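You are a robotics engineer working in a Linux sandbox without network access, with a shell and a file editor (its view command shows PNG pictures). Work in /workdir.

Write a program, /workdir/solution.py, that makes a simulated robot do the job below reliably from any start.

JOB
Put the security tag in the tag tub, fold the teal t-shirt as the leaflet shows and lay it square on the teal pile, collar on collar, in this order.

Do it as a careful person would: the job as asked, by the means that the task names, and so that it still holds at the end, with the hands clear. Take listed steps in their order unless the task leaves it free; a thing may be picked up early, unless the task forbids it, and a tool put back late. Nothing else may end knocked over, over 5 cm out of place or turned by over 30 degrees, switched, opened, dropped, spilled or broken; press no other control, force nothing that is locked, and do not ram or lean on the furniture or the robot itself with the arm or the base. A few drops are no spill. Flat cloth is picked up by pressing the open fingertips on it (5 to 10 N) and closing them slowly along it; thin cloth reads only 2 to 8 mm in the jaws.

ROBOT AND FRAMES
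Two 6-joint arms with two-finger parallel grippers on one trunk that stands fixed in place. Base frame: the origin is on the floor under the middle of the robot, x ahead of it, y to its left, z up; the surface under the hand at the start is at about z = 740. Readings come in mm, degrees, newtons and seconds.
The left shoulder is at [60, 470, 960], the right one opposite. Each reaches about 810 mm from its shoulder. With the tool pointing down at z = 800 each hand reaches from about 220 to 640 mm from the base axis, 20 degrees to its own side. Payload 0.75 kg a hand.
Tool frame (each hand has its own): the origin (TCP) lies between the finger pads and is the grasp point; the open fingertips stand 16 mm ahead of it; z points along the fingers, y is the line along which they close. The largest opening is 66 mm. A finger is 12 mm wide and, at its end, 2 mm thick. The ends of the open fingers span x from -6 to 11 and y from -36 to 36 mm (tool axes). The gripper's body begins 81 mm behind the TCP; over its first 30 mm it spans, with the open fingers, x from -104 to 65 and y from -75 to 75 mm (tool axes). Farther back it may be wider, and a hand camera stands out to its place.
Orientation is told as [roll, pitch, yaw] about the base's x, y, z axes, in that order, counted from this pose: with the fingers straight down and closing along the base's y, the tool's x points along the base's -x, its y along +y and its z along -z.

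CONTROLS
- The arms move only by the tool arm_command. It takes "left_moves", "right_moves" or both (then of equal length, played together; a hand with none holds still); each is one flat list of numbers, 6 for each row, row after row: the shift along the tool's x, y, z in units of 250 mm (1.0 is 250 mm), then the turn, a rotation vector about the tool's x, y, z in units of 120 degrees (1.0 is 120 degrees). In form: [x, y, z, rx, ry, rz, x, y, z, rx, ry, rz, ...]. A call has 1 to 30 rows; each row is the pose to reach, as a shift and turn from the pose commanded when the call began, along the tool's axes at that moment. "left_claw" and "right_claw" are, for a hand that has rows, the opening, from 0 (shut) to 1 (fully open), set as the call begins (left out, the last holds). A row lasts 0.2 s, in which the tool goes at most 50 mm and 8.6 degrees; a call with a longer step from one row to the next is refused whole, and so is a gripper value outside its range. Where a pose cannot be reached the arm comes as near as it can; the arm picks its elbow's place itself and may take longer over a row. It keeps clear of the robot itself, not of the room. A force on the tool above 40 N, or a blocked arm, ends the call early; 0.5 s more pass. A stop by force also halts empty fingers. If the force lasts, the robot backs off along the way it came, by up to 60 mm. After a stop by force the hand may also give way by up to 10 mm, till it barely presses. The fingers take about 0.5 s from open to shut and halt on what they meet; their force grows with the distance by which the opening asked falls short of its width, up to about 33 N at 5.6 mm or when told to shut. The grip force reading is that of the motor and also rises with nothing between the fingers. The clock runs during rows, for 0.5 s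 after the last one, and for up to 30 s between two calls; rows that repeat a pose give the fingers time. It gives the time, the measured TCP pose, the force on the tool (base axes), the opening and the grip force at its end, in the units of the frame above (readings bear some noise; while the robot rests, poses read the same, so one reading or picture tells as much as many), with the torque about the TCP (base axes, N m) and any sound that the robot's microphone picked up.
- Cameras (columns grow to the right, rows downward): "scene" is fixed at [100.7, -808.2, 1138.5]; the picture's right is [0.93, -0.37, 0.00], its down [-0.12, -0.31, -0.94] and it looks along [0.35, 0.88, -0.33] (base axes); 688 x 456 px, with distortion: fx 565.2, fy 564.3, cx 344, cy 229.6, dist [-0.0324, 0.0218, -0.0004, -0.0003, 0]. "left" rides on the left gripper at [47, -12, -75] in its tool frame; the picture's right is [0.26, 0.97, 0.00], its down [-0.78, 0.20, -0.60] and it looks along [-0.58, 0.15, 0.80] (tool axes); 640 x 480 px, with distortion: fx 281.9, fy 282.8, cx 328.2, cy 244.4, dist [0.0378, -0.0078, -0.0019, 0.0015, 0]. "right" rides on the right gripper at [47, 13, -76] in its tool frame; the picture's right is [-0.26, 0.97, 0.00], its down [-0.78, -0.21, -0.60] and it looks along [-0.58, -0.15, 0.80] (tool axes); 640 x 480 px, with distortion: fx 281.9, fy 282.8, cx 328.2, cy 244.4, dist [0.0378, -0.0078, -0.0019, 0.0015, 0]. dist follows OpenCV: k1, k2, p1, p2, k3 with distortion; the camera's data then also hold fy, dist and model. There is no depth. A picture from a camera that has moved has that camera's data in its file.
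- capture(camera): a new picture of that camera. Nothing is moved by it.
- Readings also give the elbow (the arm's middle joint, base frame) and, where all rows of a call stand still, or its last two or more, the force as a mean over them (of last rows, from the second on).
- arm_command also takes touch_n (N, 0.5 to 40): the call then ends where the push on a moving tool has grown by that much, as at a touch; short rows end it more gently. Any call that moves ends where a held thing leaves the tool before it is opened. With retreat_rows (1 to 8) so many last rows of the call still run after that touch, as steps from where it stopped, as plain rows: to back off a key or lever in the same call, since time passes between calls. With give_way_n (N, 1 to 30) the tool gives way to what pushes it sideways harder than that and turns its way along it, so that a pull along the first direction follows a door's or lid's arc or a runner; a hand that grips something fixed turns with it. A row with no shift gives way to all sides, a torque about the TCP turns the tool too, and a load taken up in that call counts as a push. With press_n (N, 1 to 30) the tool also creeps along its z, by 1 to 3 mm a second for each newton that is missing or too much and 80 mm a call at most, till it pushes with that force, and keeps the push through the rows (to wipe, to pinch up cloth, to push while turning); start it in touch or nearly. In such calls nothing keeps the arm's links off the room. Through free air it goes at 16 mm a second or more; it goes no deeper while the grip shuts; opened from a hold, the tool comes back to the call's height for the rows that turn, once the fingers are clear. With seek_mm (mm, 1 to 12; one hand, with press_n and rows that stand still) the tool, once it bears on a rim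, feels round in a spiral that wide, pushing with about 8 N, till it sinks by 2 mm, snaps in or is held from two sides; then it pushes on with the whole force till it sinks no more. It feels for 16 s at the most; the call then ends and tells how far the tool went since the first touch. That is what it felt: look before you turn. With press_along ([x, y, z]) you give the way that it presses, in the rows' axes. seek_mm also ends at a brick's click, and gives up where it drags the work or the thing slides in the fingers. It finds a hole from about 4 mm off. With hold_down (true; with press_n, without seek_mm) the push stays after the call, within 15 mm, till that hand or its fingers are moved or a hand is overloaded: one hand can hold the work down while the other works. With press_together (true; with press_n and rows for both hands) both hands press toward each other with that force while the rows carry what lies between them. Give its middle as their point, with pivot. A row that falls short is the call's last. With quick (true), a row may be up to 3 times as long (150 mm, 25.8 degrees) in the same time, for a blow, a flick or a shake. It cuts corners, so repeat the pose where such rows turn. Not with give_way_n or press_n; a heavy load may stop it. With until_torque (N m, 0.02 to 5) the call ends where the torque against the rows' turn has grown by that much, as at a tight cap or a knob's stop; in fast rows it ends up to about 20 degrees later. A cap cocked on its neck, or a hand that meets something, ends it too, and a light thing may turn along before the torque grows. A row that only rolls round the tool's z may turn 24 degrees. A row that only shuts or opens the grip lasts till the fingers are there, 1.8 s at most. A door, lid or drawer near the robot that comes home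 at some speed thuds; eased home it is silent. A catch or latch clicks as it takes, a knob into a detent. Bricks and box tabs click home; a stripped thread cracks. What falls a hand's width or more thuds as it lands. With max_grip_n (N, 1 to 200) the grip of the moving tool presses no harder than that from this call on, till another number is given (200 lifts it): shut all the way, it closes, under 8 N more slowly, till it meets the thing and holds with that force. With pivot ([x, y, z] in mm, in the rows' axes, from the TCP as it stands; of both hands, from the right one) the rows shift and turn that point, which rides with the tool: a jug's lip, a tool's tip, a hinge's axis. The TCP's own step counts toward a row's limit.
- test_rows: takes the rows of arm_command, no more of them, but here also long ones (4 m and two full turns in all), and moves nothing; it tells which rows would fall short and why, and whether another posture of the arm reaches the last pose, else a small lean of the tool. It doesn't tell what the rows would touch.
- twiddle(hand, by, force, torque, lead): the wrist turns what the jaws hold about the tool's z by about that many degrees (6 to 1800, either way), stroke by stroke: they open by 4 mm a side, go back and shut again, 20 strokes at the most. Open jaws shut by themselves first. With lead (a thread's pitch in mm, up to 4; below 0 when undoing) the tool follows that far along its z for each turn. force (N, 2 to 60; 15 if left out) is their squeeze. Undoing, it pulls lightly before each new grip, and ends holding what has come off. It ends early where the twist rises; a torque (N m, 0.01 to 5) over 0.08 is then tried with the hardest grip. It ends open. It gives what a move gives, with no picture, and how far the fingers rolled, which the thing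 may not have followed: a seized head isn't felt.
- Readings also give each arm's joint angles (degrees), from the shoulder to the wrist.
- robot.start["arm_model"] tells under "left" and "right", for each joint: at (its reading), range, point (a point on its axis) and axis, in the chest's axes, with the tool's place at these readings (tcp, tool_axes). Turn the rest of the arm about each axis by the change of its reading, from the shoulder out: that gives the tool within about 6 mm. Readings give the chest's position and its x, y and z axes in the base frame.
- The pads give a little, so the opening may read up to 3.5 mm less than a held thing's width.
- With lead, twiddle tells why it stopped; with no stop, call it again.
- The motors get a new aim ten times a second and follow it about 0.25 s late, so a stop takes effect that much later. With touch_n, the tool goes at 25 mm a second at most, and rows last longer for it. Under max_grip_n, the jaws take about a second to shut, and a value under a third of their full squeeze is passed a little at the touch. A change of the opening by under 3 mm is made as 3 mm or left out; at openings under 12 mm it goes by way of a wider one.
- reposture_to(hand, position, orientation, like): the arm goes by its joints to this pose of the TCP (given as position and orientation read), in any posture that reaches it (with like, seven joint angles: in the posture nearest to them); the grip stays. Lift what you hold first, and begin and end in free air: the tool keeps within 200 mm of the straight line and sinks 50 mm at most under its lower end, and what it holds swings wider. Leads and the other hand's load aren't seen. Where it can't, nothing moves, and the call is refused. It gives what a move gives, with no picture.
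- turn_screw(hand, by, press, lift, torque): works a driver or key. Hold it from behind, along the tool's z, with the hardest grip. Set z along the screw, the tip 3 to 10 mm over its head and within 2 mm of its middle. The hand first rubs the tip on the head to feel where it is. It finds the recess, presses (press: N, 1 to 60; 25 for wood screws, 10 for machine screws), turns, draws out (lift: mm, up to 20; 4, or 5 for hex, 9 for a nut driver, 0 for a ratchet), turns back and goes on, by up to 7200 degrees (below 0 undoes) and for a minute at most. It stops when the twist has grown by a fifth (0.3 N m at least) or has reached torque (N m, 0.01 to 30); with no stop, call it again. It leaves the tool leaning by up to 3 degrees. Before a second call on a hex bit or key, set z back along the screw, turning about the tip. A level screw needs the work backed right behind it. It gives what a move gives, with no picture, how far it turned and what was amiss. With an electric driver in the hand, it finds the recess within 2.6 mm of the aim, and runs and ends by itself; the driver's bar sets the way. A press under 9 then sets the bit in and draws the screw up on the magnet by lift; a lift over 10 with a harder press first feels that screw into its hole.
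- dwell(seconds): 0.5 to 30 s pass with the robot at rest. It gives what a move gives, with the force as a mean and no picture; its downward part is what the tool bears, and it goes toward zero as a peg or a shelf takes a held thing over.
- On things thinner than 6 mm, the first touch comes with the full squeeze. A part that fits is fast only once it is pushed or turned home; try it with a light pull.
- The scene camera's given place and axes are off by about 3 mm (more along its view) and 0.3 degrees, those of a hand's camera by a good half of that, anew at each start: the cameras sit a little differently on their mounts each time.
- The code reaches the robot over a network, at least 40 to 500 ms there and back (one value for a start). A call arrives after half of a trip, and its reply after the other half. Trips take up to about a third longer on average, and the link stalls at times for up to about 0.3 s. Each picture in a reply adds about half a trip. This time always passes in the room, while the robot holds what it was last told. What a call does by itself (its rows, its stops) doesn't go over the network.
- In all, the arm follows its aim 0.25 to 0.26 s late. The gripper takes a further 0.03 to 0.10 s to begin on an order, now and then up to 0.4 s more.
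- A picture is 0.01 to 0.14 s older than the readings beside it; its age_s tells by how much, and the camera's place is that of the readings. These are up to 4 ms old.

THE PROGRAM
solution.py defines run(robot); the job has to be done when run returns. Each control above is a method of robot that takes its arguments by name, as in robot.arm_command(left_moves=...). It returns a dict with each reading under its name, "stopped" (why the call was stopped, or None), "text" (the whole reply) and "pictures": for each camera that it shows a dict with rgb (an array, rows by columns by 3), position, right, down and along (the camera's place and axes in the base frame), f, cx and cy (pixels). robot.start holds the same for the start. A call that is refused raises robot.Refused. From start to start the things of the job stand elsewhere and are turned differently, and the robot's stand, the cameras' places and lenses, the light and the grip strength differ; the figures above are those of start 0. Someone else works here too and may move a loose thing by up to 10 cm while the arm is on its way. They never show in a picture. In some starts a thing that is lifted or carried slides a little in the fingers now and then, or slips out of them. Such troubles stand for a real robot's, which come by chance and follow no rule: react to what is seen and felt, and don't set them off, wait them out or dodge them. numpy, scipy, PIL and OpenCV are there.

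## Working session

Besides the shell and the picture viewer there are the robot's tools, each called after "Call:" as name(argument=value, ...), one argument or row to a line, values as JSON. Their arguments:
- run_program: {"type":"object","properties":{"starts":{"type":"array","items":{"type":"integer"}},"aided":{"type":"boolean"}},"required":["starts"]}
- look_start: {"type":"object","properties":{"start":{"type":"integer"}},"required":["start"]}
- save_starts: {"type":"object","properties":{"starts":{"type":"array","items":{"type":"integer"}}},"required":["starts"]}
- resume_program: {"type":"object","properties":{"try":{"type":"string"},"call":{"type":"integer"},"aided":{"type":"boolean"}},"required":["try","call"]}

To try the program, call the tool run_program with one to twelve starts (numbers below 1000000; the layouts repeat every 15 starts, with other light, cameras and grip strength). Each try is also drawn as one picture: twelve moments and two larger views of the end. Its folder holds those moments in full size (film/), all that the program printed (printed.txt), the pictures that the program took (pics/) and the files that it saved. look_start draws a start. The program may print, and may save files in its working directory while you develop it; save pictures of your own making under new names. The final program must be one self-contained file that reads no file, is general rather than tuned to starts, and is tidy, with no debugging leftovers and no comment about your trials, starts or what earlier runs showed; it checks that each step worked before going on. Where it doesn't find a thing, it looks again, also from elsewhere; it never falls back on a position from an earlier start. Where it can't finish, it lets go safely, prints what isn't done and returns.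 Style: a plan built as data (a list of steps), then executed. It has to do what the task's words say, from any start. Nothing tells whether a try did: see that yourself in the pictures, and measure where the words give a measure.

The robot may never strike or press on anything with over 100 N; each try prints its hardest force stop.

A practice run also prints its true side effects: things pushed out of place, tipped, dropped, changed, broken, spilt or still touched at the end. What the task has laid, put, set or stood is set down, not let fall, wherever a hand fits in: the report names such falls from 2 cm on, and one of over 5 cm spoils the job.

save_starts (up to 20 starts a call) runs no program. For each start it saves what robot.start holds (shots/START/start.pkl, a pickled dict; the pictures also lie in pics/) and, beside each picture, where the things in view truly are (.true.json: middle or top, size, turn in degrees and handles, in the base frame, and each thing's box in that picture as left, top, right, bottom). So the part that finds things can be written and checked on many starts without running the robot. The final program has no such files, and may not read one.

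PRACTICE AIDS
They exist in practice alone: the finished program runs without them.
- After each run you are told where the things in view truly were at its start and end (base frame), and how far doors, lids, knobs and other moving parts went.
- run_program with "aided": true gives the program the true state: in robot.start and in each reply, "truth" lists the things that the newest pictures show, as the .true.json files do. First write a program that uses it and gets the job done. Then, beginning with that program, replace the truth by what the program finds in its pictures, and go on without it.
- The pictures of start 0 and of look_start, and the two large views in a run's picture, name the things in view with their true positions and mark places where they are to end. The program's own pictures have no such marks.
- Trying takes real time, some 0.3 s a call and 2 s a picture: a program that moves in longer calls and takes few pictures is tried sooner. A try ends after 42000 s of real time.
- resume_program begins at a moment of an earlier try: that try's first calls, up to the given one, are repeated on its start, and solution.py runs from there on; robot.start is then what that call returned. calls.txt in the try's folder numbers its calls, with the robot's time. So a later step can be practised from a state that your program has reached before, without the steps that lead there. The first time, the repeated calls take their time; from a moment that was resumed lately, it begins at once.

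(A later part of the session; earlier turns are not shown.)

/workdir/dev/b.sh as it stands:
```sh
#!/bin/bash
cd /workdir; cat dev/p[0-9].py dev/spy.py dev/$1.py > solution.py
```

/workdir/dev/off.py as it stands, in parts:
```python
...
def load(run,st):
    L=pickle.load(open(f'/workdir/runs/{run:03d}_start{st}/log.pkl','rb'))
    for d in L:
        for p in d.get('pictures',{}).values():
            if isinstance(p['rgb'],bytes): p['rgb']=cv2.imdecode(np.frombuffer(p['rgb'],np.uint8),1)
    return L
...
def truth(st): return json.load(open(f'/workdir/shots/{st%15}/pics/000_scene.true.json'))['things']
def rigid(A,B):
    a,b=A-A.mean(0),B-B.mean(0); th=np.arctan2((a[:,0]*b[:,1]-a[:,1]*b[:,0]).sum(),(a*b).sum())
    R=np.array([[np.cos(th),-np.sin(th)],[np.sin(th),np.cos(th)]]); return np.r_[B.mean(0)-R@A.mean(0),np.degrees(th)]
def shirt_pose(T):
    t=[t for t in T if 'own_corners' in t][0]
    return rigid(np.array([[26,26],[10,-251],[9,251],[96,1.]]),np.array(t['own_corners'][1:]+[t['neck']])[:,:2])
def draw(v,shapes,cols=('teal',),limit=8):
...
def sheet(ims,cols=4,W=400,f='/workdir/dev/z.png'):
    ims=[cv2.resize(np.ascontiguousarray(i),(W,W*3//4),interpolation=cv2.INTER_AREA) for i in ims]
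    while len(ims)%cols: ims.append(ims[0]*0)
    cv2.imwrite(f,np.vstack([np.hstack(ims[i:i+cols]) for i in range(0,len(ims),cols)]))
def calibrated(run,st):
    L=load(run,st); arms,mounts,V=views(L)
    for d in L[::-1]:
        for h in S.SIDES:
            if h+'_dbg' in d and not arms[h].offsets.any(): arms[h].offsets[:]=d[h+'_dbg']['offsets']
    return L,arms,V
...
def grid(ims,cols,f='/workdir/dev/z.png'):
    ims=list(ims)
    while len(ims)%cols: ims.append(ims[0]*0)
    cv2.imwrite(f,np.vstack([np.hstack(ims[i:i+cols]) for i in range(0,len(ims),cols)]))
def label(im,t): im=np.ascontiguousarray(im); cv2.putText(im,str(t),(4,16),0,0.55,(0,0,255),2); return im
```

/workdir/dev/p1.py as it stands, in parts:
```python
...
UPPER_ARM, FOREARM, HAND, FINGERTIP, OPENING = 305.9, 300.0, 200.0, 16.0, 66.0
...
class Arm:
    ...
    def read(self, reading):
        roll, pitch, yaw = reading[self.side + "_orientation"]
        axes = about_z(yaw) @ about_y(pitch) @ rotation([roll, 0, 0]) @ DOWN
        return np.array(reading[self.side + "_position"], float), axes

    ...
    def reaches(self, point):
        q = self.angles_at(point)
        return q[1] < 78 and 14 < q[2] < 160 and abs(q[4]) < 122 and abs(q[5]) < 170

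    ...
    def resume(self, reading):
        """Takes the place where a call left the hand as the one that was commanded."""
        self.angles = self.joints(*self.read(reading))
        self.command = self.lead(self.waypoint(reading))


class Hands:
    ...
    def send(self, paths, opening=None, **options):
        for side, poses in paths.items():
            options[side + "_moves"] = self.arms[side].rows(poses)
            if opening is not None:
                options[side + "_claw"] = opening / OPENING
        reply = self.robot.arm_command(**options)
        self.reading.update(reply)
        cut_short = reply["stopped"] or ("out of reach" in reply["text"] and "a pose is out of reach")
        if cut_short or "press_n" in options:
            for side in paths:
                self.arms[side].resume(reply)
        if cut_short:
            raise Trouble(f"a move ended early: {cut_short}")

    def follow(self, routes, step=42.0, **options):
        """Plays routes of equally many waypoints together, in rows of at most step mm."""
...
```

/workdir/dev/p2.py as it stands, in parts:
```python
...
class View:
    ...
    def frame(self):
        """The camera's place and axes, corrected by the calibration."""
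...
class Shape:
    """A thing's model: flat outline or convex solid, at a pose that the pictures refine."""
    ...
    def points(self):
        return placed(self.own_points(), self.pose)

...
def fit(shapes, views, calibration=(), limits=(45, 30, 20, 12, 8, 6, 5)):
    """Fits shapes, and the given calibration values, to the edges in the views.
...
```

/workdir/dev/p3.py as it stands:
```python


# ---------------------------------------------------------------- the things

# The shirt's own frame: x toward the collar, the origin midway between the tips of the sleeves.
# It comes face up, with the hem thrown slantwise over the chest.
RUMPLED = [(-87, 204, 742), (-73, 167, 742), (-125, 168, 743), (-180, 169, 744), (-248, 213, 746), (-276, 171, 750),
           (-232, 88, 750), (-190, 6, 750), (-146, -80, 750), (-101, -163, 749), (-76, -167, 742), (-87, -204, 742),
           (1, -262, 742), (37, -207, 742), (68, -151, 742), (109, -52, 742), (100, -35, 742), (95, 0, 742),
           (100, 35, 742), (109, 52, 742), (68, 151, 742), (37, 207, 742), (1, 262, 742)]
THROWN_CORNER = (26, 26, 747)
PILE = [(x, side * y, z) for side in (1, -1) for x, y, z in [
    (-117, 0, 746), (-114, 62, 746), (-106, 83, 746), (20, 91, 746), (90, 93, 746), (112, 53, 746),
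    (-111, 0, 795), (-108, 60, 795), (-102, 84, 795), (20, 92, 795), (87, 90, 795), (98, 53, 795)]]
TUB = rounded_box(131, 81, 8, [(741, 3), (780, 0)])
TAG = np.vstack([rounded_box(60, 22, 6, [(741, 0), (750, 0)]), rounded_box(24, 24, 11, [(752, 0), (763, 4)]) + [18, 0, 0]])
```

View /workdir/dev/z.png

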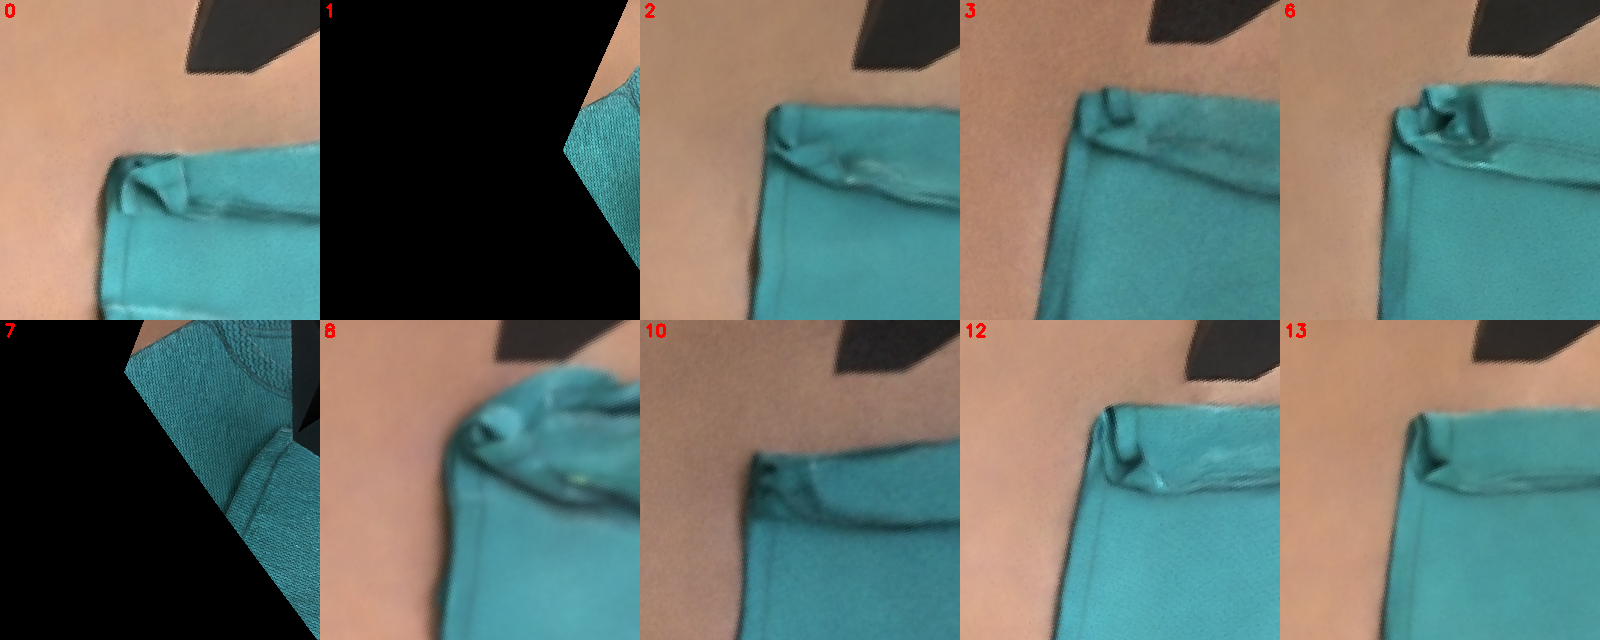

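```bash
cd /workdir/dev; tail -8 ../runs/006_start14/notes.txt | cut -c1-200; python3 - <<'E'
from off import *
L=load(6,14); d=L[-1]; print(d['text'][:600]); print(d['right_dbg'], d['right_joint angles'])
print([ (j.get('range')) for j in L[0]['arm_model']['right']['joints']] if 'joints' in L[0]['arm_model']['right'] else L[0]['arm_model']['right'])
for st in range(15):
    T=truth(st); print(st, [(t['name'][:8],np.round(t.get('centre',t.get('top')))[:2].astype(int).tolist()) for t in T if 'folded' not in t['name'] or t['centre'][2]>785], shirt_pose(T))
E
```

```text
 35 t=62.2 w=285 r n=2 at=[564.4 -47.6 742.1  25.2  16.2   8.2] miss=[-1.  -6.6  0.2] F=[-14.8 -12.7  10.8] g=3.6 gf=6.4 
 36 t=63.8 w=318 l n=3 at=[508.4 193.5 783.  -66.1  -0.6   0.4] miss=[ 0.6 -0.4 10.9] F=[-1.   0.2 -6.3] g=5.1 gf=32.9 
 36 t=63.8 w=318 r n=3 at=[558.4 -52.9 762.1  25.5  13.3   5.7] miss=[ 4.9  4.8 29.8] F=[-3.1 -1.8 -5.1] g=3.3 gf=6.2 
 37 capture {'camera': 'left'}
 38 capture {'camera': 'right'}
 39 t=67.7 w=367 l n=17 at=[431.6 208.6 934.4 -82.5  -0.4  -0.1] miss=[-202.2    8.7  229.6] F=[11.1 -9.6  0.8] g=5.1 gf=32.7 
 39 t=67.7 w=367 r n=17 at=[460.8 -64.2 972.9 -21.9   2.5   1.1] miss=[-231.9  -26.4  271.8] F=[ 4.3  5.7 -0.2] g=3.3 gf=5.8 
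TROUBLE a move ended early: a pose is out of reach
time: 67.7
left_position: [432.6, 206.9, 949.7]
left_orientation: [-0.3, -0.7, -80.5]
left_ft_force: [11.1, -9.6, 0.8]
left_wrist_torque: [-0.1, -0.2, 0.12]
left_grip_width: 5.1
left_finger_force: 32.7
left_joint angles: [34.9, 21.0, 0.0, 82.3, 0.7, 76.4, -45.8]
left_elbow: [194.0, 377.0, 1219.0]
right_position: [461.4, -63.5, 990.7]
right_orientation: [1.8, -3.9, -20.6]
right_ft_force: [4.3, 5.7, -0.2]
right_wrist_torque: [-0.12, 0.04, 0.1]
right_grip_width: 3.3
right_finger_force: 5.8
right_joint angles: [46.3, 54.3, 0.0, 15.6, -2.9, 106.9, 65.9]
right_elbow: [251.9, -269.1, 1087.0]
right ha
{'angles': array([ 66.8,  28. ,  14.9,  -1.9, 117. , 154.8]), 'play': array([ 1., -1.,  1.,  1., -1.,  1.]), 'trim': array([ 1.2,  0. ,  2.3,  0.1, -0.7,  0.1]), 'aim': array([ 230. ,  -85. , 1245.9,  -90. ,    0. ,    0. ]), 'offsets': array([-0.6,  0.3, -0.3,  1.9,  0.7,  1.4])} [46.3, 54.3, 0.0, 15.6, -2.9, 106.9, 65.9]
{'at': [62.81, 31.29, 0.0, 46.99, 0.05, 103.15, 62.32], 'range': [[-175.0, 175.0], [-104.0, 70.0], [0.0, 0.0], [2.0, 178.0], [-175.0, 175.0], [-105.0, 126.0], [-175.0, 175.0]], 'point': [[60.0, -470.0, -48.1], [60.0, -470.0, 0.0], [60.0, -470.0, 0.0], [154.5, -286.2, 225.4], [243.9, -112.0, 266.1], [288.7, -24.9, 286.4], [287.4, -27.2, 181.7]], 'axis': [[0.0, 0.0, 1.0], [-0.8895, 0.457, 0.0], [0.0, 0.0, 0.0], [-0.8895, 0.457, 0.0], [0.4474, 0.8709, 0.2032], [-0.8896, 0.4568, 0.0009], [-0.0121, -0.0218, -0.9997]], 'slides': [False, False, False, False, False, False, False], 'tcp': [286.3, -29.2, 86.7], 'tool_axes': [[-0.9999, -0.0078, 0.0115], [-0.0081, 0.9997, -0.0217], [-0.0113, -0.0218, -0.9997]]}
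0 [('security', [411, 321]), ('tag tub', [371, -288]), ('teal t-s', [501, 142]), ('tag tub', [371, -288]), ('folded t', [610, -310])] [571.1 132.1   8.5]
1 [('security', [270, 297]), ('tag tub', [343, -331]), ('teal t-s', [430, 76]), ('tag tub', [343, -331]), ('folded t', [566, -370]), ('folding ', [762, -4])] [500.   65.5   7.9]
2 [('security', [474, 412]), ('tag tub', [327, -330]), ('teal t-s', [499, 60]), ('tag tub', [327, -330])] [567.8  45.1   4. ]
3 [('security', [327, 425]), ('tag tub', [269, -329]), ('teal t-s', [442, 114]), ('tag tub', [269, -329]), ('folded t', [500, -337])] [512.4 107.5  10.8]
4 [('security', [333, 396]), ('tag tub', [350, -366]), ('teal t-s', [464, 99]), ('tag tub', [350, -366]), ('folded t', [555, -357])] [535.2  97.2  14.8]
5 [('security', [388, 349]), ('tag tub', [242, -412]), ('teal t-s', [414, 80]), ('folded t', [447, -402]), ('tag tub', [242, -412]), ('folding ', [738, -92])] [483.3  67.5   6.6]
6 [('security', [329, 346]), ('tag tub', [282, -323]), ('teal t-s', [478, 105]), ('tag tub', [282, -323]), ('folded t', [491, -322])] [548.2 108.1  19.1]
7 [('security', [335, 352]), ('tag tub', [326, -330]), ('teal t-s', [489, 132]), ('tag tub', [326, -330]), ('folded t', [558, -319])] [559.5 124.7  10.1]
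8 [('security', [323, 376]), ('tag tub', [300, -336]), ('teal t-s', [462, 107]), ('tag tub', [300, -336]), ('folded t', [545, -309])] [533.  101.5  12.5]
9 [('security', [346, 301]), ('tag tub', [260, -351]), ('teal t-s', [431, 35]), ('tag tub', [260, -351]), ('folded t', [468, -371])] [501.3  22.8   6.6]
10 [('security', [419, 319]), ('tag tub', [305, -334]), ('teal t-s', [434, -29]), ('tag tub', [305, -334]), ('folded t', [526, -467])] [504.7 -36.9   9.8]
11 [('security', [233, 430]), ('tag tub', [236, -293]), ('teal t-s', [433, 118]), ('tag tub', [236, -293]), ('folded t', [433, -312])] [503.4 118.9  16.7]
12 [('security', [410, 323]), ('tag tub', [264, -344]), ('teal t-s', [431, 1]), ('tag tub', [264, -344]), ('folded t', [482, -482])] [500.8  -7.6   9.2]
13 [('security', [369, 287]), ('teal t-s', [419, 25]), ('folded t', [460, -386]), ('tag tub', [227, -449]), ('folding ', [766, 49])] [488.8  16.7   9.3]
14 [('security', [354, 405]), ('tag tub', [256, -289]), ('teal t-s', [443, 178]), ('folding ', [742, 157]), ('tag tub', [256, -289]), ('folded t', [476, -328])] [513.7 173.7  13.1]
```

```bash
cd /workdir/dev; python3 - <<'E'
s=open('p1.py').read()
s=s.replace("return q[1] < 78 and 14 < q[2] < 160","return q[1] < 78 and 24 < q[2] < 160")
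s=s.replace('''        if cut_short or "press_n" in options:
            for side in paths:
                self.arms[side].resume(reply)
        if cut_short:
            raise''','''        if cut_short:
            for side in paths:
                self.arms[side].resume(reply)
            raise''')
s=s.replace('''            if opening is not None:
                options[side + "_claw"] = opening / OPENING''','''            if opening is not None:
                options[side + "_claw"] = (opening[side] if isinstance(opening, dict) else opening) / OPENING''')
open('p1.py','w').write(s)
s=open('p3.py').read()
s=s.replace('''PILE = [''','''COLLAR = [(109, -52, 742), (100, -35, 742), (95, 0, 742), (100, 35, 742), (109, 52, 742)]
OPEN_SIDE = [(68, 151, 742), (37, 207, 742), (1, 262, 742), (-87, 204, 742), (-74, 167, 742), (-200, 168, 742),
             (-335, 168, 742)]
FOLDED_SIDE = [(92, 94, 746), (-20, 94, 747), (-120, 94, 747), (-230, 94, 747), (-335, 94, 746)]
PACKET_SIDE = [(92, 94, 748), (-10, 94, 750), (-112, 90, 750), (-120, 45, 750)]
PILE = [''')
s+='''

def outline(near, far):
    """The outline of the shirt face down, from its two sides, each listed from the collar on."""
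    middle = (np.array(near[-1]) + far[-1]) * [0.5, 0, 0.5]
    return np.vstack([COLLAR, far, middle, np.array(near[::-1]) * [1, -1, 1]])


def supple(points, spread):
    """Play in each corner of an outline, in mm."""
    return [(np.outer(corner, axis), spread) for corner in np.eye(len(points)) for axis in np.eye(3)[:2]]
'''
open('p3.py','w').write(s)
E
cat > t1.py <<'E'
from off import *
ims=[]
for st in [0,2,3,6,10,12]:
    L,arms,V=calibrated(6,st)
    for nm,vs,far in (('held',V[-5:-3],[(100,70,742),(-335,70,742)]),('fold',V[-3:],S.FOLDED_SIDE)):
        pts=S.outline(S.OPEN_SIDE,far); t=time.time()
        sh=S.Shape('teal',pts,[470,-50,-90],False); S.fit([sh],vs,limits=(60,45,30,20,12))
        sh=S.Shape('teal',pts,sh.pose,False,S.supple(pts,4)); S.fit([sh],vs,limits=(25,15,10,6))
        T=[t for t in [d for d in L if d.get('n')==max(v.n for v in vs if v.cam=='scene')][0]['truth'] if 'own_corners' in t][0]
        tp=rigid(np.array([[95,0],[-330,-163.]]),np.array([T['neck'],T['own_corners'][0]])[:,:2])
        print(st,nm,sh.pose,tp,sh.support,round(time.time()-t,1),sh.points()[2],T['neck'],sh.points()[-7],T['own_corners'][0])
        ims+=[draw(v,[sh]) for v in vs[:2]]
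sheet(ims[:16],4)
E
./b.sh e5; python3 t1.py
```

```text
0 held [475.1 -36.  -92.8] [480.4 -55.6 -97.5] 70 0.0 [ 470.6 -130.9  742. ] [464.0, -133.0, 742.0] [323.4 306.7 742. ] [366.0, 276.0, 742.0]
0 fold [471.8 -33.1 -85.9] [480.  -56.1 -97.5] 176 0.1 [ 478.8 -130.2  742. ] [464.0, -135.0, 742.0] [280.1 289.  742. ] [365.0, 277.0, 742.0]
2 held [ 478.6  -74.8 -103.2] [474.2 -65.2 -94.7] 60 0.0 [ 457.  -166.9  742. ] [465.0, -155.0, 742.0] [391.2 289.2 742. ] [340.0, 272.0, 742.0]
2 fold [474.2 -58.8 -93. ] [473.9 -64.6 -94.6] 254 0.1 [ 469.1 -156.   742. ] [465.0, -155.0, 742.0] [327.4 284.  742. ] [339.0, 273.0, 742.0]
3 held [459.5 -43.4 -97.6] [ 469.8  -58.8 -102.4] 68 0.0 [ 447.2 -136.5  742. ] [445.0, -123.0, 742.0] [336.9 310.  742. ] [386.0, 270.0, 742.0]
3 fold [477.4 -39.  -92.3] [ 470.2  -59.4 -104.2] 178 0.1 [ 473.6 -133.   742. ] [444.0, -127.0, 742.0] [323.1 302.2 742. ] [396.0, 276.0, 742.0]
6 held [ 442.5  -65.6 -103.1] [ 467.4  -78.5 -102.6] 63 0.0 [ 420.9 -157.4  742. ] [444.0, -153.0, 742.0] [355.6 299.2 742. ] [383.0, 261.0, 742.0]
6 fold [481.9 -68.9 -93.1] [ 468.2  -78.3 -102.5] 226 0.1 [ 476.8 -162.1  742. ] [445.0, -153.0, 742.0] [332.6 274.9 742. ] [383.0, 261.0, 742.0]
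10 held [480.2 -74.6 -94. ] [476.9 -62.1 -93.4] 121 0.0 [ 473.6 -168.9  742. ] [470.0, -153.0, 742.0] [335.4 272.2 742. ] [335.0, 273.0, 742.0]
10 fold [486.  -61.8 -91.5] [476.4 -60.7 -92.7] 306 0.1 [ 483.4 -154.3  742. ] [471.0, -153.0, 742.0] [328.7 274.6 742. ] [330.0, 274.0, 742.0]
12 held [446.9 -77.4 -99.4] [ 446.1  -65.  -100.6] 57 0.0 [ 431.4 -170.8  742. ] [428.0, -155.0, 742.0] [336.7 281.  742. ] [347.0, 286.0, 742.0]
12 fold [483.7 -68.2 -93.1] [ 446.6  -64.4 -101. ] 227 0.1 [ 478.5 -163.7  742. ] [428.0, -155.0, 742.0] [335.6 278.6 742. ] [350.0, 288.0, 742.0]
```

View /workdir/dev/z.png

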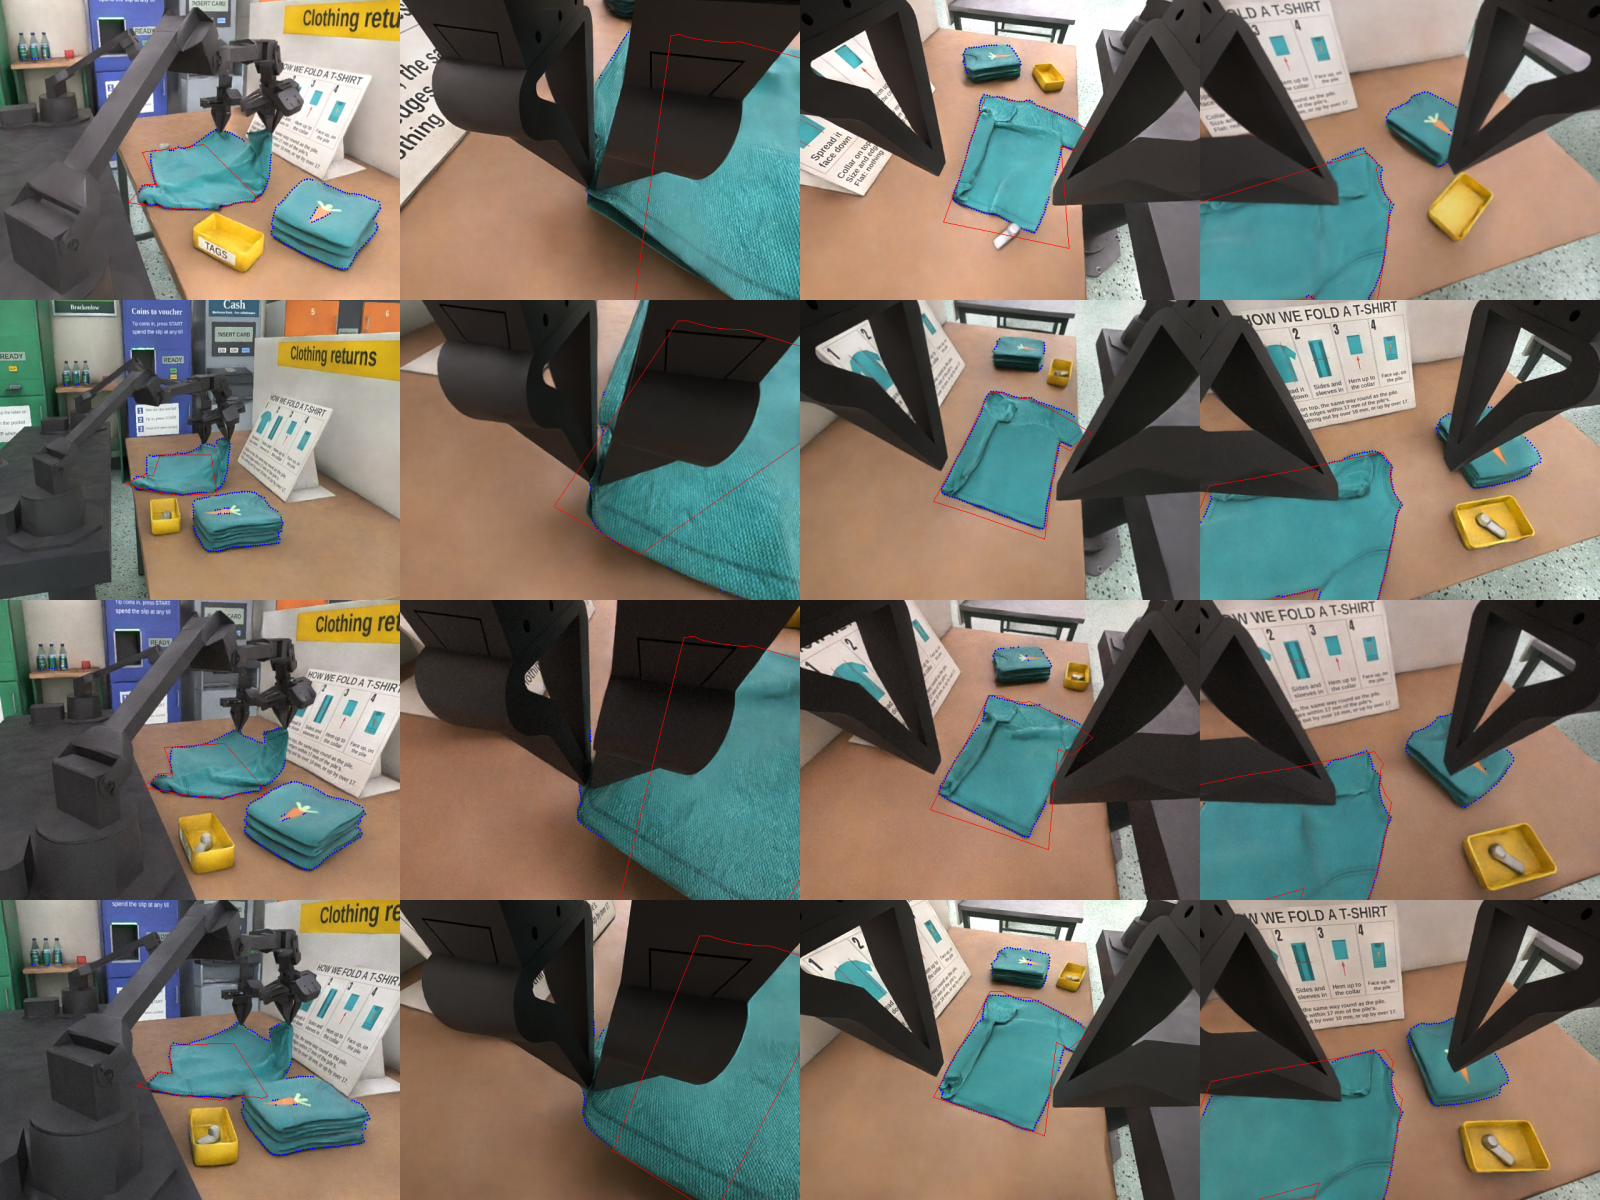

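```bash
cd /workdir/dev; for s in 0 2 3 6 8 10 12 13; do echo $s $(grep VAR ../runs/006_start$s/notes.txt) $(grep -B3 -m1 SHIRT ../runs/006_start$s/notes.txt | grep -o 'at=[^]]*]' | cut -c4-24); grep SHIRT ../runs/006_start$s/notes.txt | head -2 | sed 's/\.0//g'; done
python3 - <<'E'
from off import *
ims=[]
for st in [0,2,3,6,10,12,13]:
    L,arms,V=calibrated(6,st); vs=[v for v in V if v.cam=='scene']; v=vs[1]; pos,ax=v.frame(); c=(np.array([235,50,980])-pos)@ax; u=(c[:2]/c[2]*v.matrix[0,0]+v.matrix[:2,2]); r=int(290*v.matrix[0,0]/c[2])
    ims.append(label(cv2.resize(cv2.getRectSubPix(v.rgb[:,:,::-1].copy(),(r,2*r),tuple(u)),(220,440),interpolation=cv2.INTER_CUBIC),st))
grid(ims,7)
E
```

```text
0 VAR 0 press 28 [ 230.1 217. 1160.6 [ 238.1 -82.1 1250.4
    SHIRT [[244, 273, 879], [244, 217, 1158], [226, -86, 1245], [264, -45, 764]] neck [200, -134, 1001] top 1262 open 0.14
    SHIRT [[366, 276, 742], [610, 227, 792], [588, -95, 875], [261, -34, 741]] neck [464, -133, 742] top 894 open 0.8
2 VAR 2 press 36 [ 239.8 212.3 1161.4 [ 234.7 -84.6 1242.7
    SHIRT [[218, 270, 874], [246, 211, 1152], [230, -85, 1233], [239, -49, 765]] neck [193, -143, 1004] top 1257 open 0.14
    SHIRT [[340, 272, 742], [598, 226, 779], [598, -87, 870], [277, -41, 741]] neck [465, -155, 742] top 894 open 0.81
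3 VAR 3 slow 28 [ 231.8 220. 1167.2 [ 237.6 -83.6 1250.2
    SHIRT [[263, 260, 871], [249, 220, 1163], [238, -97, 1244], [234, -24, 756]] neck [251, -145, 989] top 1258 open 0.14
    SHIRT [[386, 270, 742], [616, 224, 791], [596, -101, 879], [258, -21, 741]] neck [445, -123, 742] top 890 open 0.8
6 VAR 6 plain 28 [ 228.4 224.4 1170. [ 232.8 -85.3 1257.6
    SHIRT [[278, 239, 879], [240, 227, 1162], [224, -95, 1257], [210, -25, 774]] neck [270, -130, 1004] top 1270 open 0.14
    SHIRT [[383, 261, 742], [617, 223, 793], [595, -94, 876], [211, -41, 741]] neck [444, -153, 742] top 886 open 0.85
8 VAR 8 plain 36 [ 226.5 212.2 1167.4 [ 229. -79.2 1239.9
    SHIRT [[182, 278, 881], [238, 215, 1162], [221, -89, 1236], [231, 246, 963]] neck [249, 93, 1085] top 1255 open 0.19
    SHIRT [[318, 262, 742], [610, 204, 791], [589, -90, 873], [453, 232, 751]] neck [593, 81, 761] top 891 open 0.4
10 VAR 10 press 28 [ 240.7 217.2 1170.6 [ 233. -80.9 1247.3
    SHIRT [[248, 283, 884], [246, 213, 1164], [229, -81, 1241], [265, -24, 767]] neck [240, -142, 997] top 1259 open 0.13
    SHIRT [[335, 273, 742], [597, 224, 785], [598, -85, 882], [267, -48, 741]] neck [470, -153, 742] top 898 open 0.81
12 VAR 12 steps 28 [ 230.7 223.6 1169.8 [ 230. -86.7 1256.
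    SHIRT [[224, 276, 876], [237, 220, 1162], [216, -85, 1247], [234, -40, 760]] neck [215, -151, 997] top 1265 open 0.13
    SHIRT [[347, 286, 742], [612, 215, 799], [592, -85, 875], [264, -34, 741]] neck [428, -155, 742] top 890 open 0.87
13 VAR 13 steps 22 [ 229.5 225.9 1179.8 [ 228.4 -83.9 1258.9
    SHIRT [[257, 262, 872], [241, 226, 1176], [228, -94, 1254], [220, -22, 769]] neck [289, -116, 1001] top 1268 open 0.13
    SHIRT [[373, 264, 742], [619, 221, 823], [608, -100, 885], [231, -24, 741]] neck [461, -109, 742] top 897 open 0.77
```

View /workdir/dev/z.png

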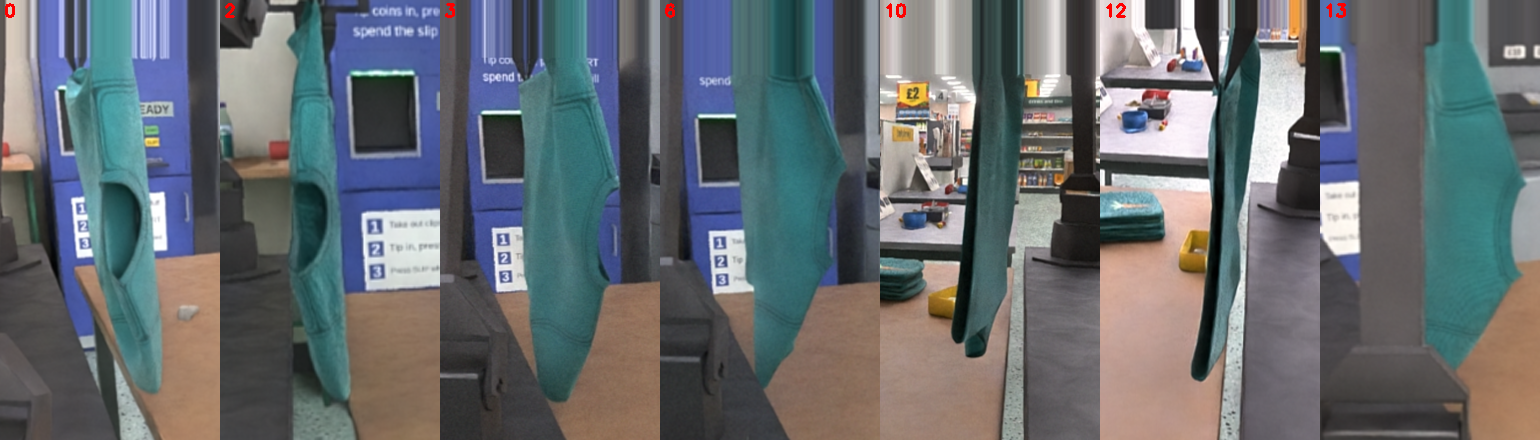

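```bash
cd /workdir/dev; python3 - <<'E'
from off import *
ims=[]
for st,k in [(0,-4),(2,-4),(10,-4),(12,-4)]:
    L,arms,V=calibrated(6,st); ims.append(label(V[k].rgb[::-1,::-1,::-1],f'{st} {V[k].cam} {V[k].n}'))
for st in (0,12):
    L,arms,V=calibrated(6,st)
    for v in V[-8:-6]: ims.append(label(v.rgb[::-1,::-1,::-1],f'{st} {v.cam} {v.n}'))
sheet(ims,4,440)
print([t for t in L[0]['truth'] if 'own_corners' in t])
E
```

```text
[{'name': 'teal t-shirt', 'centre': [431.0, 1.0, 744.0], 'corners': [[621.0, -42.0, 742.0], [458.0, 248.0, 742.0], [204.0, 121.0, 751.0], [542.0, -263.0, 743.0]], 'top_z': 758.0, 'own_corners': [[221.0, 162.0, 745.0], [522.0, 23.0, 747.0], [551.0, -254.0, 743.0], [469.0, 242.0, 741.0]], 'lies_open': 0.75, 'neck': [596.0, 8.0, 742.0]}]
```

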